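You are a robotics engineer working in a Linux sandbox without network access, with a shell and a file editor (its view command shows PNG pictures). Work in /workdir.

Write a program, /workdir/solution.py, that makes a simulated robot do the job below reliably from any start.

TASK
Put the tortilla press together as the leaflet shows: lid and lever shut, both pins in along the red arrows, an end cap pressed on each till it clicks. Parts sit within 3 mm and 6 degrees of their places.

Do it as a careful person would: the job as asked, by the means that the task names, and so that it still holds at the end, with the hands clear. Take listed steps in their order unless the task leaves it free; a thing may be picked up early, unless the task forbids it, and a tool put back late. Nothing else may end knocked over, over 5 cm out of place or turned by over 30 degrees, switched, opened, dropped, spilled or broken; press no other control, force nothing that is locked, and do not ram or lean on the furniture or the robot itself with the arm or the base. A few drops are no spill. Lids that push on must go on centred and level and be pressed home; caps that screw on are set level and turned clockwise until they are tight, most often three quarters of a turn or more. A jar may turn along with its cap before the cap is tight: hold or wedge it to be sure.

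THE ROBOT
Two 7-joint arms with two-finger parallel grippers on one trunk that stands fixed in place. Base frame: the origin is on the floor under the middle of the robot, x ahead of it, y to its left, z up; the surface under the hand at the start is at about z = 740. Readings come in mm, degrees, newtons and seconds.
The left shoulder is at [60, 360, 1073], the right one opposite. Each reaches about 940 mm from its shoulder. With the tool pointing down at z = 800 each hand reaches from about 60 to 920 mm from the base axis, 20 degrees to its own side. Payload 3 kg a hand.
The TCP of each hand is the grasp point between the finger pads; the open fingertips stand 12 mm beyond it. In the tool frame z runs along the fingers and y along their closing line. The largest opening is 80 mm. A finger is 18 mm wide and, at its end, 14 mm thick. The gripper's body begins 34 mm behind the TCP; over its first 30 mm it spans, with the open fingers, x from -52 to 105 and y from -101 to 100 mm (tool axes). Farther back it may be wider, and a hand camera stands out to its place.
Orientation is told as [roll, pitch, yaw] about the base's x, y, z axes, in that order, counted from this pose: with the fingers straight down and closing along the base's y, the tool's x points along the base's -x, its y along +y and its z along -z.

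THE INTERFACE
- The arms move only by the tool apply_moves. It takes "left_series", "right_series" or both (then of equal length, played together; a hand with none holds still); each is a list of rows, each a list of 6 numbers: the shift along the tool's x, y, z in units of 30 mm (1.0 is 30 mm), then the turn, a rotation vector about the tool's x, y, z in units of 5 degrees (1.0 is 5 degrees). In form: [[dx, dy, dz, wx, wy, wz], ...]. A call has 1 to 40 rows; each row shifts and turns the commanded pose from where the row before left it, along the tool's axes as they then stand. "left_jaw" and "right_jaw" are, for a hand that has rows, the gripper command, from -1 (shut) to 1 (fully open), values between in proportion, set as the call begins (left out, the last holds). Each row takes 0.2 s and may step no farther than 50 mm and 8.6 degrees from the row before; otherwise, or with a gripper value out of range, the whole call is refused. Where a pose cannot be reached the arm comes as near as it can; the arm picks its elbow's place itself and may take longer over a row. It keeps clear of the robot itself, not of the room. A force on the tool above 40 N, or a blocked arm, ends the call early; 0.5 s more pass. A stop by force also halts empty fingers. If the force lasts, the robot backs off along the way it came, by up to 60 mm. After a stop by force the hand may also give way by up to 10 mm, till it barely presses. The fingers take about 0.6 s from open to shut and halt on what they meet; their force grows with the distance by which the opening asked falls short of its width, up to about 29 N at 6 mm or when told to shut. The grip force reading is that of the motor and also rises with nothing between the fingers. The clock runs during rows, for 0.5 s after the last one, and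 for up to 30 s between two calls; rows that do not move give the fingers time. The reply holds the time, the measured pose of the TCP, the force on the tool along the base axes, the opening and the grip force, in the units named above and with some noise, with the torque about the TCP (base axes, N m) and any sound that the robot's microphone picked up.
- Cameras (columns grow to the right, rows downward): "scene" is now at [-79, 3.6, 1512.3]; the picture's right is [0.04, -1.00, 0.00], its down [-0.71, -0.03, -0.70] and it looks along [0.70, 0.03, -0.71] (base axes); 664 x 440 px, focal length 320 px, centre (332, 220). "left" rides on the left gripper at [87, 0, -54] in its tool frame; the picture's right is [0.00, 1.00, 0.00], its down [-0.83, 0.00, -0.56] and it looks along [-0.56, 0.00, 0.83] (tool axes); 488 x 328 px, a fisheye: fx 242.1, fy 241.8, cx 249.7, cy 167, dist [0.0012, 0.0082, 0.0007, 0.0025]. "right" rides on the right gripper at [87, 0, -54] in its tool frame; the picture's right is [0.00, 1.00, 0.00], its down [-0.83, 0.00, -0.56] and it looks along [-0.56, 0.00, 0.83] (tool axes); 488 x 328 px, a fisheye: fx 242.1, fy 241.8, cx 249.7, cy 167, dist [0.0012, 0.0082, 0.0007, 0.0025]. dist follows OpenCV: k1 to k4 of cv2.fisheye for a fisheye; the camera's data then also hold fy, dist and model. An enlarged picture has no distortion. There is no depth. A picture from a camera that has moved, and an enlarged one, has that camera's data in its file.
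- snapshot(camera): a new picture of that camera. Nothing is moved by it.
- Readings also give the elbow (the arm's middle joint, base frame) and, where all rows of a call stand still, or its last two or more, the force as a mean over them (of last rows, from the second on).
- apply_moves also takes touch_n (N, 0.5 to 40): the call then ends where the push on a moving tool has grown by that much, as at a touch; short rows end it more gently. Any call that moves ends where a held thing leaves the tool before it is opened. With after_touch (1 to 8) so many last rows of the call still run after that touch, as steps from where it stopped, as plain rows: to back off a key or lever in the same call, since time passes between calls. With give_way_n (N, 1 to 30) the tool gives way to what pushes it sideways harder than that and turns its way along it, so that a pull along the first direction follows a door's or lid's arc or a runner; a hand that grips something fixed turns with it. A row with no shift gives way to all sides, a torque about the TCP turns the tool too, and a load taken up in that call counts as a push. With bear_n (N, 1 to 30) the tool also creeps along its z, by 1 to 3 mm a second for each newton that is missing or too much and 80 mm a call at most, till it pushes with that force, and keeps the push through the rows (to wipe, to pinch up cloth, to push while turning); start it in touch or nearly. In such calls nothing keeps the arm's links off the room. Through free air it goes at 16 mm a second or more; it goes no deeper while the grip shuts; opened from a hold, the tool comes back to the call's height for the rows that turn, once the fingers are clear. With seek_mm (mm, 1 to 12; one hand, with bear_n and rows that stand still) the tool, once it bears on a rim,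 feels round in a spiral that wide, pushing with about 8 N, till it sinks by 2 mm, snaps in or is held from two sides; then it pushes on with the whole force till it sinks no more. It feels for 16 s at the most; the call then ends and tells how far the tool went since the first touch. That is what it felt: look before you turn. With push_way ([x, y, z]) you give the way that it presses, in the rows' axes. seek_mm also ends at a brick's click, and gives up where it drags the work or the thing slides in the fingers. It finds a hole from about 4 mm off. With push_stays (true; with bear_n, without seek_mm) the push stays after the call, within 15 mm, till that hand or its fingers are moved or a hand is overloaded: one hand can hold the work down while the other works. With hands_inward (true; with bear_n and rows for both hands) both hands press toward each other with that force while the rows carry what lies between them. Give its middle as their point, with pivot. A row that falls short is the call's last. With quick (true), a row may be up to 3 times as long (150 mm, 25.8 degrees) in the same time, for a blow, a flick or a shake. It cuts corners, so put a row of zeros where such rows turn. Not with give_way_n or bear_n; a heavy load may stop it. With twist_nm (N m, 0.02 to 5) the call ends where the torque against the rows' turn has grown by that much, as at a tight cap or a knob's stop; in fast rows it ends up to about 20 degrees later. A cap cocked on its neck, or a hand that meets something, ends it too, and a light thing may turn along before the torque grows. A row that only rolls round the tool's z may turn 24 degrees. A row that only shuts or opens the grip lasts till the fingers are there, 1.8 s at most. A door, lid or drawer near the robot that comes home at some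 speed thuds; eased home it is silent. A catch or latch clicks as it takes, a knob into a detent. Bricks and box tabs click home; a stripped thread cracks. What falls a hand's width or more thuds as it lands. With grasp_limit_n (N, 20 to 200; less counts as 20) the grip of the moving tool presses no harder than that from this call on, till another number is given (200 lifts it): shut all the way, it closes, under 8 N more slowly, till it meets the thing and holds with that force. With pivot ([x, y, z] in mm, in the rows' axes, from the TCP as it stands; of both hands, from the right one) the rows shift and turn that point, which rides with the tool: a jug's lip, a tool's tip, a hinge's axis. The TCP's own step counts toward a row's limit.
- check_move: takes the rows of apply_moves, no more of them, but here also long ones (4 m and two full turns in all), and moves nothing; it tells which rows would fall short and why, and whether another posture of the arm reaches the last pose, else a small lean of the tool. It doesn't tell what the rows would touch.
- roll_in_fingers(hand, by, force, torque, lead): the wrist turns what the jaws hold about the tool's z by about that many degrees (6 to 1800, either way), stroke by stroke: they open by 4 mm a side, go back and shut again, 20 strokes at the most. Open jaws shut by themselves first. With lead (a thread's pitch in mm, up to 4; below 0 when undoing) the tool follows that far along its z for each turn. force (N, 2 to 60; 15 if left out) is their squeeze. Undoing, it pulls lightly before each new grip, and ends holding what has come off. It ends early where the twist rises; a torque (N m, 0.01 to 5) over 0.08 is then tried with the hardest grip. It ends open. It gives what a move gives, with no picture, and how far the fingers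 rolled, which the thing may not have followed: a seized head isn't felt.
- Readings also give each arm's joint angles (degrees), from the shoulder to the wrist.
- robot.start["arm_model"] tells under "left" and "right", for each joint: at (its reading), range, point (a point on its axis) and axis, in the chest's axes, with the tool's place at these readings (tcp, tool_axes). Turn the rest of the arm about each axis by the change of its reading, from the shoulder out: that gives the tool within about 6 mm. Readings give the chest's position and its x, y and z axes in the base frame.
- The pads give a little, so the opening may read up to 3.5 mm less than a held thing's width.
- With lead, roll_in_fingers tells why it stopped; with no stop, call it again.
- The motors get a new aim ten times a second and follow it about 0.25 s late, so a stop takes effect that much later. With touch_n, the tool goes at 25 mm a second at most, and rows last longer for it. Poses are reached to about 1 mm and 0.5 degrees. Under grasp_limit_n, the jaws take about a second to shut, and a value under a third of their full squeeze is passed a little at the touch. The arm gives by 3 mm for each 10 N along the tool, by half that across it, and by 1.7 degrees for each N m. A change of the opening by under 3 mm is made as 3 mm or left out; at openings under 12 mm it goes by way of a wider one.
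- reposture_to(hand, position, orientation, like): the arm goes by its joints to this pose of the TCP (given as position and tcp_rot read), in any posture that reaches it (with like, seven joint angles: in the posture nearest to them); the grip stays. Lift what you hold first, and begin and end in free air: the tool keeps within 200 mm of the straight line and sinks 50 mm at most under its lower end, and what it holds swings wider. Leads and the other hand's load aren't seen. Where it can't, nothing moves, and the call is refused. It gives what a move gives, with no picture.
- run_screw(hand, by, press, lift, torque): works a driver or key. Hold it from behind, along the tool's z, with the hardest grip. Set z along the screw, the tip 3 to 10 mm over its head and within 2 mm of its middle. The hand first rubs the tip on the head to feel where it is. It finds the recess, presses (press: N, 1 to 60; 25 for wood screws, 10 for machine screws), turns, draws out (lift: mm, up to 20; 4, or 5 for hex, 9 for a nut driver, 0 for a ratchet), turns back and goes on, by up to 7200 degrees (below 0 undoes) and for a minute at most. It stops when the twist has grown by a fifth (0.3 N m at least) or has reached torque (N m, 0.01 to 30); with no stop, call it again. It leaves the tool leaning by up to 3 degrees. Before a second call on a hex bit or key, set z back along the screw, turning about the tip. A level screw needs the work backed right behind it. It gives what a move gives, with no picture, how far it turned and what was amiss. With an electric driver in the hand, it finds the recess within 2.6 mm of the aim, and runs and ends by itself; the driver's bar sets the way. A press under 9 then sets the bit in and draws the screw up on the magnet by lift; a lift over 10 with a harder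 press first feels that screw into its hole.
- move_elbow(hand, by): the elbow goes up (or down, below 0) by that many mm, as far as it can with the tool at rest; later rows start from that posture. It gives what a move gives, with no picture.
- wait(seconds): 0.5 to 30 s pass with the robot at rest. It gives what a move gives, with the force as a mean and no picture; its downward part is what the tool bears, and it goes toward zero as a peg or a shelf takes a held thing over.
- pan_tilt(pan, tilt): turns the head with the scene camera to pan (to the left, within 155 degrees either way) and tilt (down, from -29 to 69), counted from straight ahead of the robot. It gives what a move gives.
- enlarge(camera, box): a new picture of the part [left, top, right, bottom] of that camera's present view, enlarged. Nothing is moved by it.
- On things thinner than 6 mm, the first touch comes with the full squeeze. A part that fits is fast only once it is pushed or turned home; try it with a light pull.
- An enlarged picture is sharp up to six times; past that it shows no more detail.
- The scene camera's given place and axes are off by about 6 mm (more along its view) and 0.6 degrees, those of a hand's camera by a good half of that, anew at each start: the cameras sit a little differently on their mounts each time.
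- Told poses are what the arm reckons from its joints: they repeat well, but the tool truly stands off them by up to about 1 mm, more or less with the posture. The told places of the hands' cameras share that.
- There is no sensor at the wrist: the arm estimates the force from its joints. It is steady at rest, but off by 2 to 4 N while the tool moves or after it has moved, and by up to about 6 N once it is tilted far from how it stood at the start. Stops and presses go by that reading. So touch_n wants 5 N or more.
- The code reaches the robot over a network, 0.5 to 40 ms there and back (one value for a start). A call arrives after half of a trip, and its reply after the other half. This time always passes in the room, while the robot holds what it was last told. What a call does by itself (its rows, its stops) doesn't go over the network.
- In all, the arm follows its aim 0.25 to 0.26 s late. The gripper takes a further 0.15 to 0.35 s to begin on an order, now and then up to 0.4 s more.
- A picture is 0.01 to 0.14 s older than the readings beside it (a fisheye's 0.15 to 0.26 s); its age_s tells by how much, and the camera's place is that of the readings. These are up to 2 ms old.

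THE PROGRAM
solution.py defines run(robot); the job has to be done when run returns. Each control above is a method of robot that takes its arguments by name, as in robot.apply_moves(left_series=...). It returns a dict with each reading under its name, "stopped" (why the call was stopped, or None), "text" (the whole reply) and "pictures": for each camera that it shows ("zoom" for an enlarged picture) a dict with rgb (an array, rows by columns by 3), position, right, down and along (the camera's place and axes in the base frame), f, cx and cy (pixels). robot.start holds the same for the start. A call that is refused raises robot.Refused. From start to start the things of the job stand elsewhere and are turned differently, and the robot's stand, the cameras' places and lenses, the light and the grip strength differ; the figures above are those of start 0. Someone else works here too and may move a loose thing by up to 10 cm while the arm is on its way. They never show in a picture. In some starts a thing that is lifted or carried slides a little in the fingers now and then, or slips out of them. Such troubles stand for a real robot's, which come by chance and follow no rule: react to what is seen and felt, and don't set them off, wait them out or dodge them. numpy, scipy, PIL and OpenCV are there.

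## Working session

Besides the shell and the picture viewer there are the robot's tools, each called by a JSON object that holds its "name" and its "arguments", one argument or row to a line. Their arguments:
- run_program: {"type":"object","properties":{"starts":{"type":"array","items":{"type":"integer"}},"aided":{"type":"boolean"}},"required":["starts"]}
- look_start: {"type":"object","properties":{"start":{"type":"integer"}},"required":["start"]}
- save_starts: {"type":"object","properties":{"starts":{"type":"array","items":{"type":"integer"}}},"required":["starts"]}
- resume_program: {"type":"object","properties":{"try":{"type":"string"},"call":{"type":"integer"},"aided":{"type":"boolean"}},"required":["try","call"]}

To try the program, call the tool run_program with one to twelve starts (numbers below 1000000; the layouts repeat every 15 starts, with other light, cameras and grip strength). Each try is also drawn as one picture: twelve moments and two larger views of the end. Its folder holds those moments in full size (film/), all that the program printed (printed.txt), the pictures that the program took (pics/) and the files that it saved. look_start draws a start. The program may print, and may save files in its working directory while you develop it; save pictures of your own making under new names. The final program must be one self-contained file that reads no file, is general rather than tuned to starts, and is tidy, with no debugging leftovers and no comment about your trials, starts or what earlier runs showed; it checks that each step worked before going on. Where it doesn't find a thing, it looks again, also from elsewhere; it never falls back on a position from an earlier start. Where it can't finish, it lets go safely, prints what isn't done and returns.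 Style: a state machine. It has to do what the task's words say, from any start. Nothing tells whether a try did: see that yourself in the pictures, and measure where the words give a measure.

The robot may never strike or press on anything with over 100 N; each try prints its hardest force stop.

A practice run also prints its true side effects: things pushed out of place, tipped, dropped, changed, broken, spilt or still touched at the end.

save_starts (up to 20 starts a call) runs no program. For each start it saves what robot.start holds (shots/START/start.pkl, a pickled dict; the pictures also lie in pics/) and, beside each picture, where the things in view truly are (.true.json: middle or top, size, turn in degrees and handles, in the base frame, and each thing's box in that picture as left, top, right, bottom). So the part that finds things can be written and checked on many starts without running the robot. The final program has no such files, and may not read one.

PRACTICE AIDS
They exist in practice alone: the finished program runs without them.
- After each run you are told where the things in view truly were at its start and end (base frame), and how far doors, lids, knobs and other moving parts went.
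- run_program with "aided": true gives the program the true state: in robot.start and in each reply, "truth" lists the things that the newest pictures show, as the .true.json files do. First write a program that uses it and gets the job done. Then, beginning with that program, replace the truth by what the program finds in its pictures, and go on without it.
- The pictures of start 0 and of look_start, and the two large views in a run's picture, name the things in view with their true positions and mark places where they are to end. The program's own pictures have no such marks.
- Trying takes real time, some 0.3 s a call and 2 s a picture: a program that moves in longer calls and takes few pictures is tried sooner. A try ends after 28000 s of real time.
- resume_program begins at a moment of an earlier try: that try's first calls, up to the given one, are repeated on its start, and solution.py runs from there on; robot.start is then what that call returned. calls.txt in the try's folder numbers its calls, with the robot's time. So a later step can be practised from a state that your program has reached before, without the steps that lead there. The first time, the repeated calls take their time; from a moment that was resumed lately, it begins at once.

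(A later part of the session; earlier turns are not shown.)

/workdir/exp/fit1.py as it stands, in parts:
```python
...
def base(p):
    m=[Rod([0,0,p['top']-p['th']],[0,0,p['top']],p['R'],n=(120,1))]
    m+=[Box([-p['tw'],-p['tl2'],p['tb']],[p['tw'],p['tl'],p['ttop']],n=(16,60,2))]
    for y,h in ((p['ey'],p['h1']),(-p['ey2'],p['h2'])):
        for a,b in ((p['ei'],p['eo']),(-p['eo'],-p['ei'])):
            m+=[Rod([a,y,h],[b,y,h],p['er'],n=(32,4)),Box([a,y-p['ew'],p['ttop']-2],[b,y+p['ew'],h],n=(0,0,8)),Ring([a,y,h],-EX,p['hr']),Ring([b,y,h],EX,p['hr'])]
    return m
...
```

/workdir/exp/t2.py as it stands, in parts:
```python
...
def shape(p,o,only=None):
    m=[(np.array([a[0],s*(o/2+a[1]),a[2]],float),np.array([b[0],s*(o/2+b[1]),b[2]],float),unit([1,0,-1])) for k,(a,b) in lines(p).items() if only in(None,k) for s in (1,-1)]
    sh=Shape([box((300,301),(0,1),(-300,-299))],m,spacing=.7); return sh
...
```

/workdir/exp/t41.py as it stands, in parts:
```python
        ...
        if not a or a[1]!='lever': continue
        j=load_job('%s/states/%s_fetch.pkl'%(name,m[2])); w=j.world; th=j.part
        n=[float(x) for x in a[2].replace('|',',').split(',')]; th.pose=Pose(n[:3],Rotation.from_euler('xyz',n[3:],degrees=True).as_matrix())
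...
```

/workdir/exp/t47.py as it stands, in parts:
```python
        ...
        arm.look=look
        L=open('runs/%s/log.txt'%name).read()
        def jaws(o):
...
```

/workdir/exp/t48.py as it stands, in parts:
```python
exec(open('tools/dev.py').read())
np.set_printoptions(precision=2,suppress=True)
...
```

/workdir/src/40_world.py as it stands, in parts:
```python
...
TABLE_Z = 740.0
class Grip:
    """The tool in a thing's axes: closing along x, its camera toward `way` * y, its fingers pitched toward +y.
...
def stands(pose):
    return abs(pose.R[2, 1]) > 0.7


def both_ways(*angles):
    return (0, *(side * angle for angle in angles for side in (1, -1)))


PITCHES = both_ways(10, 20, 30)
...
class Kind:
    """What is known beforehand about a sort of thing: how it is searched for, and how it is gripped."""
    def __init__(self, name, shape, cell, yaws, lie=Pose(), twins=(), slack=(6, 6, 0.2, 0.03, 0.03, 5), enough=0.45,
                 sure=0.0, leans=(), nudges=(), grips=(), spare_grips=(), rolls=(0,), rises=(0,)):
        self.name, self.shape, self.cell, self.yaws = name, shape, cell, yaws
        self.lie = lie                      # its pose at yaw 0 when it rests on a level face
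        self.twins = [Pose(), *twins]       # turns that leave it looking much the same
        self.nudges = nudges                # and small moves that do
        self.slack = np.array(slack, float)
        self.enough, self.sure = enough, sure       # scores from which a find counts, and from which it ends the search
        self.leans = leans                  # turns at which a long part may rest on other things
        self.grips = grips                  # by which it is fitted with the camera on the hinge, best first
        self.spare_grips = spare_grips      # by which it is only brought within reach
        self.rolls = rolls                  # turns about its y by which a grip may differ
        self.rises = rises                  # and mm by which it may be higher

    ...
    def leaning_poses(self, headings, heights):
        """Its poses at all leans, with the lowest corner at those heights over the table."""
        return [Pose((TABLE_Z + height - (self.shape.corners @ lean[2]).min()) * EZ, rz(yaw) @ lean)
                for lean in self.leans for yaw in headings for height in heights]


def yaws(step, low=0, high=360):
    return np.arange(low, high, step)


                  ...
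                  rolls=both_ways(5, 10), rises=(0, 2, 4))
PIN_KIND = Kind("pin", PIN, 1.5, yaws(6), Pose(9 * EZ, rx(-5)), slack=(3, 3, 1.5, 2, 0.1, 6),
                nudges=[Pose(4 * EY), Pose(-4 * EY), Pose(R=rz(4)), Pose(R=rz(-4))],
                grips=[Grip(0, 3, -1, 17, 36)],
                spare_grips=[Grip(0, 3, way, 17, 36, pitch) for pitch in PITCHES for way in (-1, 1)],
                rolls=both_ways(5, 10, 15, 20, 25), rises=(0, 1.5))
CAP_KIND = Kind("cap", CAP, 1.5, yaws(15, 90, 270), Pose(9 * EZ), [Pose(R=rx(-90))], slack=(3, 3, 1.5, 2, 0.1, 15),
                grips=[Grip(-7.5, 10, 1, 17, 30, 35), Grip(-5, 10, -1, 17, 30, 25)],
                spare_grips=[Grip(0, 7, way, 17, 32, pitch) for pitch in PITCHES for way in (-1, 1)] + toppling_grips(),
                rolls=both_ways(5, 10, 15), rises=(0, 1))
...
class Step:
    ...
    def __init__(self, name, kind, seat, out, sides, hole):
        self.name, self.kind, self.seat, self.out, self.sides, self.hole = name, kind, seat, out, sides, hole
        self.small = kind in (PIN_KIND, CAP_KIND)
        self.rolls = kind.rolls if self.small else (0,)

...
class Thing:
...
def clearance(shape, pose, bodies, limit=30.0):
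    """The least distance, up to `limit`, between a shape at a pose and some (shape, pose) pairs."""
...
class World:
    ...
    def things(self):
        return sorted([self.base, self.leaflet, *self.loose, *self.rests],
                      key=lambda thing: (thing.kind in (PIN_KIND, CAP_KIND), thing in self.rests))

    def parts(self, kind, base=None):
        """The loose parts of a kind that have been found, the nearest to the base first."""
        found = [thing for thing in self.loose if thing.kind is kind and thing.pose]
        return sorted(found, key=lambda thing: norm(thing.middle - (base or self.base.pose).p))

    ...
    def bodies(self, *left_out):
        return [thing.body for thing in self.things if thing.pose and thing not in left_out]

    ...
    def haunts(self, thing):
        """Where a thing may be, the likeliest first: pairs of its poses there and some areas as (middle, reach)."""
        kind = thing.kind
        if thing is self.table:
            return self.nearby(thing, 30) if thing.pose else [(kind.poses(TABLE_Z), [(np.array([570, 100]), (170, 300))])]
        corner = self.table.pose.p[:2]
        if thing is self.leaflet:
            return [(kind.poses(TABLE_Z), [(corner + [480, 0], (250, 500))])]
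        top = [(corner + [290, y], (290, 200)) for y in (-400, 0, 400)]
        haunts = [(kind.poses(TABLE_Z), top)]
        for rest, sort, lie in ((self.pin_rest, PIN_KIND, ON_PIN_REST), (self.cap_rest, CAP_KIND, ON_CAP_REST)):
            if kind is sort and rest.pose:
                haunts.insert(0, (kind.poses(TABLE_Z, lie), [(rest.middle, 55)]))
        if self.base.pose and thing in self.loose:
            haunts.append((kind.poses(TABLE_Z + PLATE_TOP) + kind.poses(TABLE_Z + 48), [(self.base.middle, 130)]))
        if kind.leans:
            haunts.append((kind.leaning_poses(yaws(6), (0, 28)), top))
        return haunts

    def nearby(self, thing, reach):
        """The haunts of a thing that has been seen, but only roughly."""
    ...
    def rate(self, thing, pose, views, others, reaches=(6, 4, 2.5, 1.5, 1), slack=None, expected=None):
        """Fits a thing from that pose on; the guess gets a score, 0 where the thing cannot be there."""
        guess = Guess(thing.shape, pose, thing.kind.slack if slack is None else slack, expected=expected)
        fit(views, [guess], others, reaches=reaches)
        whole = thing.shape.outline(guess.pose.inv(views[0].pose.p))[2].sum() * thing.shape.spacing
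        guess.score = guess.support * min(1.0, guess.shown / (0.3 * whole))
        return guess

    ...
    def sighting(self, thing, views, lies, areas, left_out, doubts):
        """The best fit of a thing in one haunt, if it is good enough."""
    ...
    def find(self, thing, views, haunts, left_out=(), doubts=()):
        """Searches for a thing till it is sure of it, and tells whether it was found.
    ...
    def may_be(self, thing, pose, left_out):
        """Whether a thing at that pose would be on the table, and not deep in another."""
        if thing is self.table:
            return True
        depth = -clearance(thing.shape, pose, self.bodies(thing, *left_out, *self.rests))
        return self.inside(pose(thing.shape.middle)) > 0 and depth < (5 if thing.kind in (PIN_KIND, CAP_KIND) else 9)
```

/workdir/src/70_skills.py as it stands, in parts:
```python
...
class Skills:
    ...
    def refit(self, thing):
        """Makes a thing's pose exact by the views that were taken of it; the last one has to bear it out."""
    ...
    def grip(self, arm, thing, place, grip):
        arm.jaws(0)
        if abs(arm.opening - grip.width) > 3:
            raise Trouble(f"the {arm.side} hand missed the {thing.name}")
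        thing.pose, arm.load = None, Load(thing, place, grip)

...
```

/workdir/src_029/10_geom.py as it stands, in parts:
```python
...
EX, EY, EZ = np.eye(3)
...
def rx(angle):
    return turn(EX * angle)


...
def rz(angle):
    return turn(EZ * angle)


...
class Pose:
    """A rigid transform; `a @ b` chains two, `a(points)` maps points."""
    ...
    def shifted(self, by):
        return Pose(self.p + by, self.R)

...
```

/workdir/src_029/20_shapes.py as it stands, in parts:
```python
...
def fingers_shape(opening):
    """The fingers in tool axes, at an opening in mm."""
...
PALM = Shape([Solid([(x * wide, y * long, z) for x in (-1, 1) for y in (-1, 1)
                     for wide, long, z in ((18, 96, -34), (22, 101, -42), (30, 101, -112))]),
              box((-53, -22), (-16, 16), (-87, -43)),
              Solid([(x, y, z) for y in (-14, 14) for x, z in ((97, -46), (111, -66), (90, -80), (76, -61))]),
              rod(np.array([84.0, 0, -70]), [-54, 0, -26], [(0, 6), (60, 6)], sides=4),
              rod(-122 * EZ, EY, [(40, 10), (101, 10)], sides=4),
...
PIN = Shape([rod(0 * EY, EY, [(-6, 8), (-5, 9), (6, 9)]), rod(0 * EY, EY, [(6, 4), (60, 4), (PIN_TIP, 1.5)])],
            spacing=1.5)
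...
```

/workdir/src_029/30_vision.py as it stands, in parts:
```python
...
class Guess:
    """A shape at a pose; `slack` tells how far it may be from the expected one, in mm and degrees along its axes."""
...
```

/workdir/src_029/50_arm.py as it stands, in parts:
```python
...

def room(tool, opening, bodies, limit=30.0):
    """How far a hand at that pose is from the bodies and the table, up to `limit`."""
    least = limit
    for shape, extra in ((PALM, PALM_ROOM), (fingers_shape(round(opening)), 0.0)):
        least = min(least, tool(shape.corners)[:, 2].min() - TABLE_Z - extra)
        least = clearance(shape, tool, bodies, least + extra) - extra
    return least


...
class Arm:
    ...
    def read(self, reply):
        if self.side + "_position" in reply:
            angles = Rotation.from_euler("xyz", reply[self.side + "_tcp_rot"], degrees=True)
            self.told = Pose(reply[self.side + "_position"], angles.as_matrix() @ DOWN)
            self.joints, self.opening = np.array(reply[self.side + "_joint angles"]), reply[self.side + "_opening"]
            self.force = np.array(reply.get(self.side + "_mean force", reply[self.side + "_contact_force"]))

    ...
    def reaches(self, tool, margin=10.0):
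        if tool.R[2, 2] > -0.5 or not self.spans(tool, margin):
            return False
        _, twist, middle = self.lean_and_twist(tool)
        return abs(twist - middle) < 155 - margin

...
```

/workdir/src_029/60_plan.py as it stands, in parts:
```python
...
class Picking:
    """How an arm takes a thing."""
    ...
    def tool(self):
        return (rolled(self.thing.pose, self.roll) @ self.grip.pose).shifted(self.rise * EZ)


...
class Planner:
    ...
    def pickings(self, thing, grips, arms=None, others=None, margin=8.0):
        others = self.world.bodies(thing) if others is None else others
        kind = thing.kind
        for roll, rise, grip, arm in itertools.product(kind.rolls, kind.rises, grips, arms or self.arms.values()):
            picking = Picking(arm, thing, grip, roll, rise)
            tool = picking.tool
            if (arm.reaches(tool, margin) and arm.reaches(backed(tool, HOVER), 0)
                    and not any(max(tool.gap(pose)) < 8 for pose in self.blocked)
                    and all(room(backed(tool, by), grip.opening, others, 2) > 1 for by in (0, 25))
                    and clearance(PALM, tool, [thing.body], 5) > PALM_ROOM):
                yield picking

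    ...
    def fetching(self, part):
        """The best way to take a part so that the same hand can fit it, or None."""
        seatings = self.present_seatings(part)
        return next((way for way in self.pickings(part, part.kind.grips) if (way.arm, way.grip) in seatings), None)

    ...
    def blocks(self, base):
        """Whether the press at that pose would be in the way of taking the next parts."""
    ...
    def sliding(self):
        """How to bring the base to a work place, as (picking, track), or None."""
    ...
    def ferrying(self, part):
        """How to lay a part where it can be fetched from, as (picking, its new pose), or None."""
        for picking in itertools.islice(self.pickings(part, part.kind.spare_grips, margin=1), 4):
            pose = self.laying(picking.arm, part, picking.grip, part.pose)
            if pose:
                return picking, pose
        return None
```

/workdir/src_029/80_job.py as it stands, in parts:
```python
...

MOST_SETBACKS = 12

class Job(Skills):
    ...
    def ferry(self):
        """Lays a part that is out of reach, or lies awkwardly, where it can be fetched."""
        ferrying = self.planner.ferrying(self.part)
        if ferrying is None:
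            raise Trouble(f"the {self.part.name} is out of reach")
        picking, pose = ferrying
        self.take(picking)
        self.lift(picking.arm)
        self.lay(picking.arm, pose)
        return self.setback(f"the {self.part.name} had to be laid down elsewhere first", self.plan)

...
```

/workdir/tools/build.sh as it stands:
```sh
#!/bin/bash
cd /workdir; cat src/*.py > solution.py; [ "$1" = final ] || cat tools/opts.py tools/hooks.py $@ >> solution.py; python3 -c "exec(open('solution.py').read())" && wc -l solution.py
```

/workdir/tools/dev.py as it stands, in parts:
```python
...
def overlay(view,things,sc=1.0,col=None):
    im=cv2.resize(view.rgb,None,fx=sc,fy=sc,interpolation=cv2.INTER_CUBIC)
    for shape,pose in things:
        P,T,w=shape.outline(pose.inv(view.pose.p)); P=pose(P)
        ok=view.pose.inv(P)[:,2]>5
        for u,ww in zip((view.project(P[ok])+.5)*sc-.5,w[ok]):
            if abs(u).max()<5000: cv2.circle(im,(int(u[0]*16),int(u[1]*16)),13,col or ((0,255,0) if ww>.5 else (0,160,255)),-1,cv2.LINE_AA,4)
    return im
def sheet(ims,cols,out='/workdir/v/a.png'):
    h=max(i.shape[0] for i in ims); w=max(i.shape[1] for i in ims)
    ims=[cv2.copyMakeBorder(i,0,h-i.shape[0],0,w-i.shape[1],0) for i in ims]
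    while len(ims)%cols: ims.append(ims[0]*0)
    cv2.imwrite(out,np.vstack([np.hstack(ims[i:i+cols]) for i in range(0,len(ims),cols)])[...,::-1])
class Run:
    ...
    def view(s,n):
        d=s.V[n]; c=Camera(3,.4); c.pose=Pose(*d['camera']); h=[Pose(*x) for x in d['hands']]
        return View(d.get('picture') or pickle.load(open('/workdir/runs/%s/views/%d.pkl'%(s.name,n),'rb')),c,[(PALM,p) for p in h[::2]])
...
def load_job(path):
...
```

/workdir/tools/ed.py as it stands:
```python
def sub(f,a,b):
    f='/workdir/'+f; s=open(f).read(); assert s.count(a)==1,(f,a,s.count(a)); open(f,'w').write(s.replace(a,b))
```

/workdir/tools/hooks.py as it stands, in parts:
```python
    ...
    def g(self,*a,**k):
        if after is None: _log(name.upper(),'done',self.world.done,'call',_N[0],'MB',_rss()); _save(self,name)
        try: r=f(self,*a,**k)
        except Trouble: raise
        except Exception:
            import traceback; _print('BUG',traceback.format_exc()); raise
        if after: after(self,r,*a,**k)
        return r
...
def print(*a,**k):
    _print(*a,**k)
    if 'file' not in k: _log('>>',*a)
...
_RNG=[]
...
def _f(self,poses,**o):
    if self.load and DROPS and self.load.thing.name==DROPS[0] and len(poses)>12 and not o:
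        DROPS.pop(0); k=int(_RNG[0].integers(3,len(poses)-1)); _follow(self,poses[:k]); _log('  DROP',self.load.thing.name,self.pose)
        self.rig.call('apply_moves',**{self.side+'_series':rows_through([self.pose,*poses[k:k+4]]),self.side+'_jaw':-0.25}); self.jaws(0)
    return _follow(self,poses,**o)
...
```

View /workdir/v/a.png

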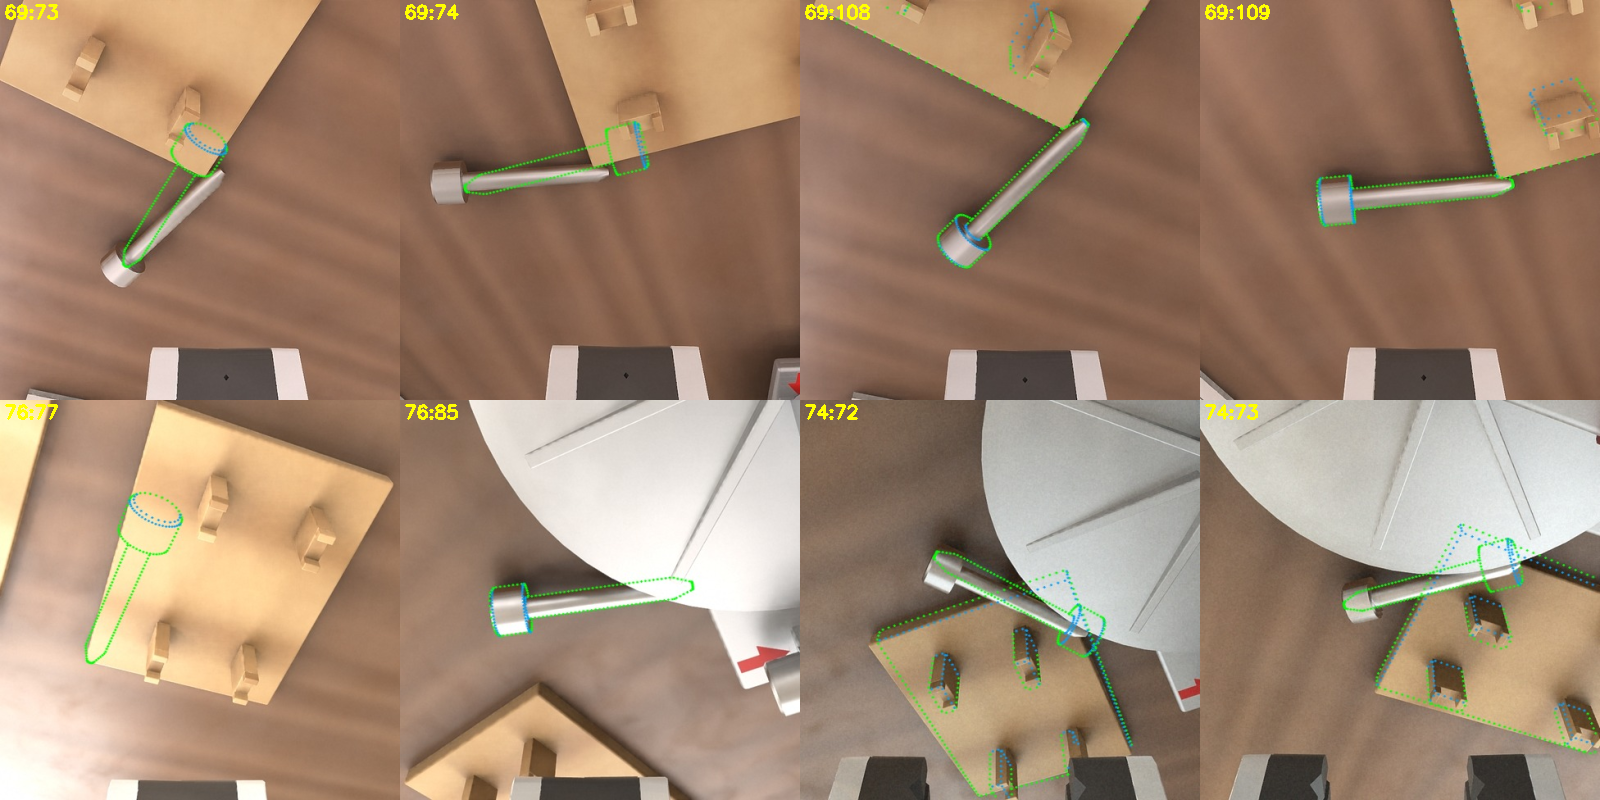

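```bash
cd /workdir && cat > exp/t49.py <<'E'
exec(open('tools/dev.py').read())
np.set_printoptions(precision=2,suppress=True)
# survey scores of pins/caps on their rests (second survey) and the best false score on the table
rows=[]
for d in sorted(glob.glob('runs/02[49]_start*'))[int(sys.argv[1])::2]:
    name=os.path.basename(d); r=Run(name)
    fs=sorted(glob.glob(d+'/states/*_resume.pkl'),key=lambda s:int(os.path.basename(s).split('_')[0]))
    if not fs: continue
    j=load_job(fs[0][5:]); w=j.world
    n=[i for i,v in enumerate(r.V) if 'TABLE' in v['last']][1]; v=r.view(n)
    out=[]
    for kind in (PIN_KIND,CAP_KIND):
        ps=w.parts(kind); out.append([round(w.rate(p,p.pose,[v],w.bodies(p),(2.5,1.5)).score,2) for p in ps])
        t=Thing(kind); w.loose.append(t); e=kind.enough; kind.enough=0
        t0=time.time()
        gs=[w.sighting(t,[v],*h,(),()) for h in w.haunts(t)]; kind.enough=e; w.loose.remove(t)
        out.append(('false',[g and round(g.score,2) for g in gs],round(time.time()-t0)))
    print(name,str(out).replace('np.float64',''),flush=True)
E
(OMP_NUM_THREADS=1 timeout 550 python3 exp/t49.py 0 > /tmp/a1.txt 2>&1 &  OMP_NUM_THREADS=1 timeout 550 python3 exp/t49.py 1 > /tmp/a2.txt 2>&1; wait); cat /tmp/a1.txt /tmp/a2.txt | tr -d '()'
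```

```text
024_start31 [[0.75, 0.82], 'false', [0.35, 0.42, 0.48], 1, [0.76, 0.75], 'false', [None, 0.09, None], 1]
024_start33 [[0.78, 0.58], 'false', [0.48, 0.46, 0.53], 1, [0.78, 0.76], 'false', [None, None, 0.2], 1]
024_start35 [[0.8, 0.73], 'false', [0.45, 0.48, 0.53], 1, [0.79, 0.78], 'false', [None, 0.11, None], 1]
024_start37 [[0.8, 0.78], 'false', [0.51, 0.46, 0.55], 1, [0.73, 0.77], 'false', [None, 0.35, 0.02], 1]
024_start39 [[0.68, 0.77], 'false', [0.33, 0.42, 0.57], 1, [0.79, 0.75], 'false', [None, 0.36, 0.3], 1]
024_start41 [[0.82, 0.85], 'false', [0.41, 0.5, 0.52], 1, [0.81, 0.79], 'false', [0.31, 0.21, 0.28], 1]
029_start67 [[0.82, 0.76], 'false', [0.47, 0.4, 0.51], 2, [0.78, 0.78], 'false', [0.31, None, None], 1]
029_start69 [[0.72, 0.84], 'false', [0.43, 0.47, 0.52], 2, [0.77, 0.74], 'false', [0.26, 0.3, 0.02], 1]
029_start71 [[0.81, 0.87], 'false', [0.41, 0.48, 0.53], 1, [0.8, 0.75], 'false', [0.76, 0.22, 0.24], 1]
029_start73 [[0.76, 0.75], 'false', [0.4, 0.45, 0.55], 1, [0.8, 0.78], 'false', [None, 0.18, None], 1]
029_start75 [[0.8, 0.74], 'false', [0.46, 0.49, 0.5], 1, [0.78, 0.79], 'false', [0.46, None, 0.32], 1]
029_start77 [[0.83, 0.69], 'false', [0.36, 0.46, 0.61], 1, [0.77, 0.8], 'false', [None, 0.81, 0.35], 1]
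024_start32 [[0.84, 0.8], 'false', [0.45, 0.5, 0.63], 1, [0.81, 0.79], 'false', [None, None, None], 1]
024_start34 [[0.75, 0.8], 'false', [0.46, 0.67, 0.59], 1, [0.84, 0.83], 'false', [0.66, 0.11, 0.22], 1]
024_start36 [[0.83, 0.74], 'false', [0.38, 0.5, 0.51], 2, [0.76, 0.74], 'false', [0.11, 0.08, 0.48], 1]
024_start38 [[0.79, 0.81], 'false', [0.54, 0.52, 0.6], 1, [0.76, 0.8], 'false', [None, 0.21, 0.26], 1]
024_start40 [[0.83, 0.78], 'false', [0.41, 0.5, 0.47], 1, [0.8, 0.77], 'false', [None, 0.38, None], 1]
024_start42 [[0.76, 0.79], 'false', [0.38, 0.46, 0.56], 1, [0.78, 0.75], 'false', [None, 0.04, 0.28], 1]
029_start68 [[0.81, 0.78], 'false', [0.47, 0.38, 0.59], 1, [0.76, 0.78], 'false', [0.46, 0.1, 0.26], 1]
029_start72 [[0.75, 0.75], 'false', [0.38, 0.48, 0.55], 1, [0.76, 0.75], 'false', [None, 0.15, None], 1]
029_start74 [[0.84, 0.73], 'false', [0.33, 0.41, 0.49], 2, [0.81, 0.79], 'false', [None, 0.18, 0.3], 1]
029_start76 [[0.79, 0.8], 'false', [0.39, 0.51, 0.44], 1, [0.77, 0.75], 'false', [0.24, 0.3, None], 1]
029_start78 [[0.85, 0.72], 'false', [0.49, 0.5, 0.52], 1, [0.79, 0.77], 'false', [None, None, 0.22], 1]
```

```bash
cd /workdir && python3 - <<'E'
import sys; sys.path.insert(0,'tools')
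from ed import sub
W='src/40_world.py'
sub(W,'''        self.lie = lie                      # its pose''','''        self.small = shape.radius < 50      # a pin or a cap
        self.lie = lie                      # its pose''')
sub(W,'''PIN_KIND = Kind("pin", PIN, 1.5, yaws(6), Pose(9 * EZ, rx(-5)), slack=(3, 3, 1.5, 2, 0.1, 6),
                nudges=[Pose(4 * EY), Pose(-4 * EY), Pose(R=rz(4)), Pose(R=rz(-4))],
                grips=[Grip(0, 3, -1, 17, 36)],
                spare_grips=[Grip(0, 3, way, 17, 36, pitch) for pitch in PITCHES for way in (-1, 1)],
                rolls=both_ways(5, 10, 15, 20, 25), rises=(0, 1.5))''','''PIN_KIND = Kind("pin", PIN, 1.5, yaws(6), Pose(9 * EZ, rx(-5)), [Pose(61 * EY, rz(180))], slack=(3, 3, 1.5, 2, 0.1, 6),
                enough=0.54, sure=0.66, nudges=[Pose(4 * EY), Pose(-4 * EY), Pose(R=rz(4)), Pose(R=rz(-4))],
                leans=[rx(pitch) for pitch in (-5, 3, -13, 11, -21)], grips=[Grip(0, 3, -1, 17, 36)],
                spare_grips=[Grip(y, z, way, width, width + 16, pitch) for pitch in PITCHES for way in (-1, 1)
                             for y, z, width in ((0, 3, 17), (22, 6, 8), (45, 7, 8))],
                rolls=both_ways(5, 10, 15, 20, 25), rises=(0, 1, 2.5))''')
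sub(W,'''        self.small = kind in (PIN_KIND, CAP_KIND)
''','''        self.small = kind.small
''')
sub(W,'''key=lambda thing: (thing.kind in (PIN_KIND, CAP_KIND), thing in self.rests))''','''key=lambda thing: (thing.kind.small, thing in self.rests))''')
sub(W,'''(5 if thing.kind in (PIN_KIND, CAP_KIND) else 9)''','''(5 if thing.kind.small else 9)''')
sub(W,'''        if kind.leans:
            haunts.append((kind.leaning_poses(yaws(6), (0, 28)), top))''','''        if kind.leans and not kind.small:
            haunts.append((kind.leaning_poses(yaws(6), (0, 28)), top))''')
sub(W,'''        guess = Guess(thing.shape, pose, thing.kind.slack if slack is None else slack, expected=expected)
''','''        kind = thing.kind
        height = pose.p[2] - kind.lie.p[2] - TABLE_Z
        if slack is None and kind.small and abs(height) < 3 and not stands(pose):
            pose, slack = pose.shifted(-height * EZ), kind.slack * [1, 1, 0.1, 1, 1, 1]     # it lies on the table
        guess = Guess(thing.shape, pose, kind.slack if slack is None else slack, expected=expected)
''')
sub('src/50_arm.py','''def room(tool, opening, bodies, limit=30.0):''','''def room(tool, opening, bodies, limit=30.0, floor=TABLE_Z):''')
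sub('src/50_arm.py','''tool(shape.corners)[:, 2].min() - TABLE_Z - extra)''','''tool(shape.corners)[:, 2].min() - floor - extra)''')
sub('src/60_plan.py','''        kind = thing.kind
        for roll, rise''','''        kind = thing.kind
        floor = TABLE_Z - 1 if kind.small else TABLE_Z      # for a small part the fingertips go right down to the table
        for roll, rise''')
sub('src/60_plan.py','''grip.opening, others, 2) > 1 for by in (0, 25))''','''grip.opening, others, 2, floor) > 1 for by in (0, 25))''')
E
grep -n "PIN_KIND, CAP_KIND" src/*.py; cat tools/ed.py
cat > exp/t50.py <<'E'
exec(open('tools/dev.py').read())
np.set_printoptions(precision=2,suppress=True)
import re
ims=[]
for s,k in [(69,0),(69,1),(74,0),(76,1),(68,0),(71,0),(72,0),(78,0),(73,0),(67,0),(75,0),(75,1)][int(sys.argv[1])::2]:
    name='029_start%d'%s; r=Run(name); log=open('runs/%s/log.txt'%name).read(); log=log[log.index('DROP'):]
    m=list(re.finditer(r'FETCH done 4 call (\d+).*?fit v\[(\d+), (\d+)\] PIN ',log,re.S))[k]
    j=load_job('%s/states/%s_fetch.pkl'%(name,m.group(1))); w=j.world; part=j.part
    j.views=[r.view(int(m.group(i))) for i in (2,3)]
    t=time.time(); p0=part.pose; ok=w.find(part,j.views,w.nearby(part,30))
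    if ok:
        try: j.refit(part)
        except Trouble as e: ok=e
    print(s,k,p0,ok,part.pose,'%.0fs'%(time.time()-t),flush=True)
    ims.append(overlay(j.views[0],[part.body],0.7))
    if ok is True:
        f=j.planner.fetching(part); print('   fetch',f and (f.arm.side,f.roll,f.rise,f.tool))
        if not f:
            f=j.planner.ferrying(part); print('   ferry',f and (f[0].arm.side,f[0].roll,f[0].rise,f[0].grip.width,f[0].tool,f[1]))
sheet(ims,6,'/tmp/s%s.png'%sys.argv[1])
E
(OMP_NUM_THREADS=1 timeout 550 python3 exp/t50.py 0 > /tmp/a1.txt 2>&1 &  OMP_NUM_THREADS=1 timeout 550 python3 exp/t50.py 1 > /tmp/a2.txt 2>&1; wait); cat /tmp/a1.txt /tmp/a2.txt
```

```text
def sub(f,a,b):
    f='/workdir/'+f; s=open(f).read(); assert s.count(a)==1,(f,a,s.count(a)); open(f,'w').write(s.replace(a,b))
69 0 (728.6, -47.3, 769.2 | 4.3, 0.1, -111.8) True (823.8, -75.2, 749.2 | -4.2, -0.1, 69.9) 2s
   fetch None
   ferry ('right', 0, 0, 8, (802.8, -67.5, 753.5 | -179.9, -4.2, -20.1), (766.3, -15.2, 751.7 | -5.0, 0.0, 60.0))
74 0 (706.1, 77.2, 769.3 | 2.3, -0.0, 126.5) True (672.1, 38.5, 749.1 | 5.2, 0.1, -51.2) 3s
   fetch None
   ferry None
68 0 (542.4, 1.1, 748.5 | -0.9, 0.0, -5.9) True (542.4, 0.8, 748.9 | -4.9, -0.1, -8.0) 0s
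   fetch ('right', 0, 1, (542.4, 1.0, 752.9 | -179.9, -4.9, -98.0))
72 0 (668.2, -91.8, 747.8 | -5.6, -0.3, -8.8) True (666.5, -90.9, 749.1 | -4.6, -0.1, -7.0) 1s
   fetch ('right', 0, 1, (666.5, -90.7, 753.0 | -179.9, -4.6, -97.0))
73 0 (606.1, 355.9, 749.4 | -6.3, -0.2, -151.6) the pin is not where it was seen (640.2, 275.7, 739.7 | 4.8, 1.0, 15.1) 2s
75 0 (783.3, -53.9, 769.9 | -0.9, 0.0, 108.6) False (783.3, -53.9, 769.9 | -0.9, 0.0, 108.6) 3s
69 1 (720.8, -45.5, 770.7 | 9.0, 0.3, -112.4) True (823.7, -75.4, 749.1 | -4.1, -0.1, 69.9) 2s
   fetch None
   ferry ('right', 0, 0, 8, (802.7, -67.7, 753.5 | -179.9, -4.1, -20.1), (766.3, -15.2, 751.7 | -5.0, 0.0, 60.0))
76 1 (681.9, -83.0, 748.9 | -6.2, 0.3, -39.3) True (680.7, -82.3, 749.3 | -4.6, 0.4, -38.1) 0s
   fetch ('right', 0, 1, (680.9, -82.2, 753.3 | 179.6, -4.6, -128.1))
71 0 (522.5, 64.7, 748.5 | -5.9, -0.1, -37.1) True (522.8, 63.4, 749.2 | -3.8, 0.1, -36.2) 1s
   fetch ('right', 0, 1, (522.9, 63.5, 753.2 | 179.9, -3.8, -126.2))
78 0 (634.5, -15.2, 748.4 | -5.1, -0.1, -19.5) True (633.2, -13.5, 748.9 | -4.3, -0.0, -18.6) 0s
   fetch ('right', 0, 1, (633.3, -13.3, 752.9 | -180.0, -4.3, -108.6))
67 0 (548.5, -302.1, 749.2 | -7.7, -0.0, -30.5) True (590.9, -252.2, 737.2 | 3.7, 0.9, 149.4) 2s
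   fetch None
   ferry None
75 1 (551.7, -49.6, 749.1 | -5.6, -0.4, 14.2) True (550.1, -49.7, 749.4 | -5.3, 0.2, 10.7) 2s
   fetch ('right', 0, 1, (550.0, -49.4, 753.4 | 179.8, -5.3, -79.3))
```

```bash
cd /workdir && python3 - <<'E'
import sys; sys.path.insert(0,'tools')
from ed import sub
W='src/40_world.py'
sub(W,'''        """Whether a thing at that pose would be on the table, and not deep in another."""
        if thing is self.table:
            return True
        depth = -clearance(thing.shape, pose, self.bodies(thing, *left_out, *self.rests))
''','''        """Whether a thing at that pose would be on the table, and not deep in it or in another thing."""
        if thing is self.table:
            return True
        depth = -clearance(thing.shape, pose, self.bodies(thing, *left_out, *self.rests))
        if thing in self.loose:
            depth = max(depth, TABLE_Z - pose(thing.shape.corners)[:, 2].min())
''')
E
cat > exp/t51.py <<'E'
exec(open('tools/dev.py').read())
np.set_printoptions(precision=2,suppress=True)
import re
name='029_start74'; r=Run(name); log=open('runs/%s/log.txt'%name).read(); log=log[log.index('DROP'):]
m=list(re.finditer(r'FETCH done 4 call (\d+).*?fit v\[(\d+), (\d+)\] PIN ',log,re.S))[0]
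j=load_job('%s/states/%s_fetch.pkl'%(name,m.group(1))); w=j.world; part=j.part
j.views=[r.view(int(m.group(i))) for i in (2,3)]
w.find(part,j.views,w.nearby(part,30)); j.refit(part); print(w.base.pose,part.pose,w.pin_rest.pose)
for g in part.kind.spare_grips[:6]:
  for roll in (0,15,-15):
    tool=Picking(j.arms['right'],part,g,roll,1).tool
    print(g.width,g.pose.p,roll,[a.reaches(tool) for a in j.arms.values()],[(t.name,round(clearance(PALM,tool,[t.body]),1),round(clearance(fingers_shape(g.opening),tool,[t.body]),1)) for t in (w.base,w.pin_rest)])
print(j.planner.blocks(w.base.pose))
t=time.time(); s=j.planner.sliding(); print(s and s[1][-1],time.time()-t)
E
OMP_NUM_THREADS=1 python3 exp/t51.py | sed 's/np.float64//g; s/np.//g'
```

```text
(667.4, 151.8, 740.5 | 0.0, -0.0, -89.3) (672.1, 38.5, 749.1 | 5.2, 0.1, -51.2) (758.0, 31.6, 740.0 | -0.0, 0.0, -2.0)
17 [0. 0. 3.] 0 [True, True] [('base', (11.7), (-1.2)), ('pin rest', (18.7), (-0.6))]
17 [0. 0. 3.] 15 [True, True] [('base', (23.5), (4.2)), ('pin rest', (7.2), (-0.6))]
17 [0. 0. 3.] -15 [True, True] [('base', (-10.8), (-5.5)), ('pin rest', 30.0, (2.4))]
8 [ 0. 22.  6.] 0 [True, True] [('base', (2.2), (-3.8)), ('pin rest', (21.7), (-2.4))]
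8 [ 0. 22.  6.] 15 [True, True] [('base', (18.6), (-2.6)), ('pin rest', (8.7), (-7.0))]
8 [ 0. 22.  6.] -15 [True, True] [('base', (-9.1), (-5.8)), ('pin rest', (28.1), (1.7))]
8 [ 0. 45.  7.] 0 [True, True] [('base', (-8.1), (-5.6)), ('pin rest', (22.7), (-7.2))]
8 [ 0. 45.  7.] 15 [True, True] [('base', (13.4), (-6.3)), ('pin rest', (9.7), (-6.6))]
8 [ 0. 45.  7.] -15 [True, True] [('base', (-18.1), (-5.6)), ('pin rest', (29.1), (-5.7))]
17 [0. 0. 3.] 0 [True, True] [('base', (11.7), (-1.2)), ('pin rest', (18.7), (-0.6))]
17 [0. 0. 3.] 15 [True, False] [('base', (23.5), (4.2)), ('pin rest', (7.2), (-0.6))]
17 [0. 0. 3.] -15 [True, True] [('base', (-10.8), (-5.5)), ('pin rest', 30.0, (2.4))]
8 [ 0. 22.  6.] 0 [True, True] [('base', (2.2), (-3.8)), ('pin rest', (21.7), (-2.4))]
8 [ 0. 22.  6.] 15 [True, False] [('base', (17.7), (-2.6)), ('pin rest', (8.7), (-7.0))]
8 [ 0. 22.  6.] -15 [True, True] [('base', (-9.1), (-5.8)), ('pin rest', (28.1), (1.7))]
8 [ 0. 45.  7.] 0 [True, True] [('base', (-8.1), (-5.6)), ('pin rest', (22.7), (-7.2))]
8 [ 0. 45.  7.] 15 [True, False] [('base', (13.4), (-6.3)), ('pin rest', (9.7), (-6.6))]
8 [ 0. 45.  7.] -15 [True, True] [('base', (-18.1), (-5.6)), ('pin rest', (29.1), (-5.7))]
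True
(666.0, 168.0, 740.5 | 0.0, -0.0, -90.0) 0.7971649169921875
```

```bash
cd /workdir && python3 - <<'E'
import sys; sys.path.insert(0,'tools')
from ed import sub
sub('src/40_world.py','width, width + 16, pitch)','width, width + 9, pitch)')
sub('src/80_job.py','''        if ferrying is None:
''','''        if ferrying is None and self.placed_for != self.world.done and self.planner.blocks(self.world.base.pose):
            return self.move_base
        if ferrying is None:
''')
sub('tools/hooks.py','''len(poses)>12 and not o:
        DROPS.pop(0); k=int(_RNG[0].integers(3,len(poses)-1))''','''len(poses)>6 and not o and (_JOB[0].world.done>2 or _RNG[0].random()<0.6):
        DROPS.pop(0); k=int(_RNG[0].integers(2,len(poses)-1))''')
E
sed -i 's/^MOST_SETBACKS = 12/MOST_SETBACKS = 16/' src/80_job.py; cat tools/opts.py; OMP_NUM_THREADS=1 python3 exp/t50.py 0 2>&1 | head -6; tools/build.sh; rm -rf src_030; cp -r src src_030; rm -rf runs/025_* runs/027_* runs/028_*
```

```text
RESTORE=None; DROPS=['pin','cap']; SEED=0
69 0 (728.6, -47.3, 769.2 | 4.3, 0.1, -111.8) True (823.8, -75.2, 749.2 | -4.2, -0.1, 69.9) 2s
   fetch None
   ferry ('right', 0, 0, 8, (802.8, -67.5, 753.5 | -179.9, -4.2, -20.1), (766.3, -15.2, 751.7 | -5.0, 0.0, 60.0))
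74 0 (706.1, 77.2, 769.3 | 2.3, -0.0, 126.5) True (672.1, 38.5, 749.1 | 5.2, 0.1, -51.2) 3s
   fetch None
   ferry ('left', 0, 2.5, 17, (671.9, 38.4, 754.6 | 179.9, 5.2, -141.2), (593.7, -15.2, 751.7 | -5.0, 0.0, -60.0))
2267 solution.py
```

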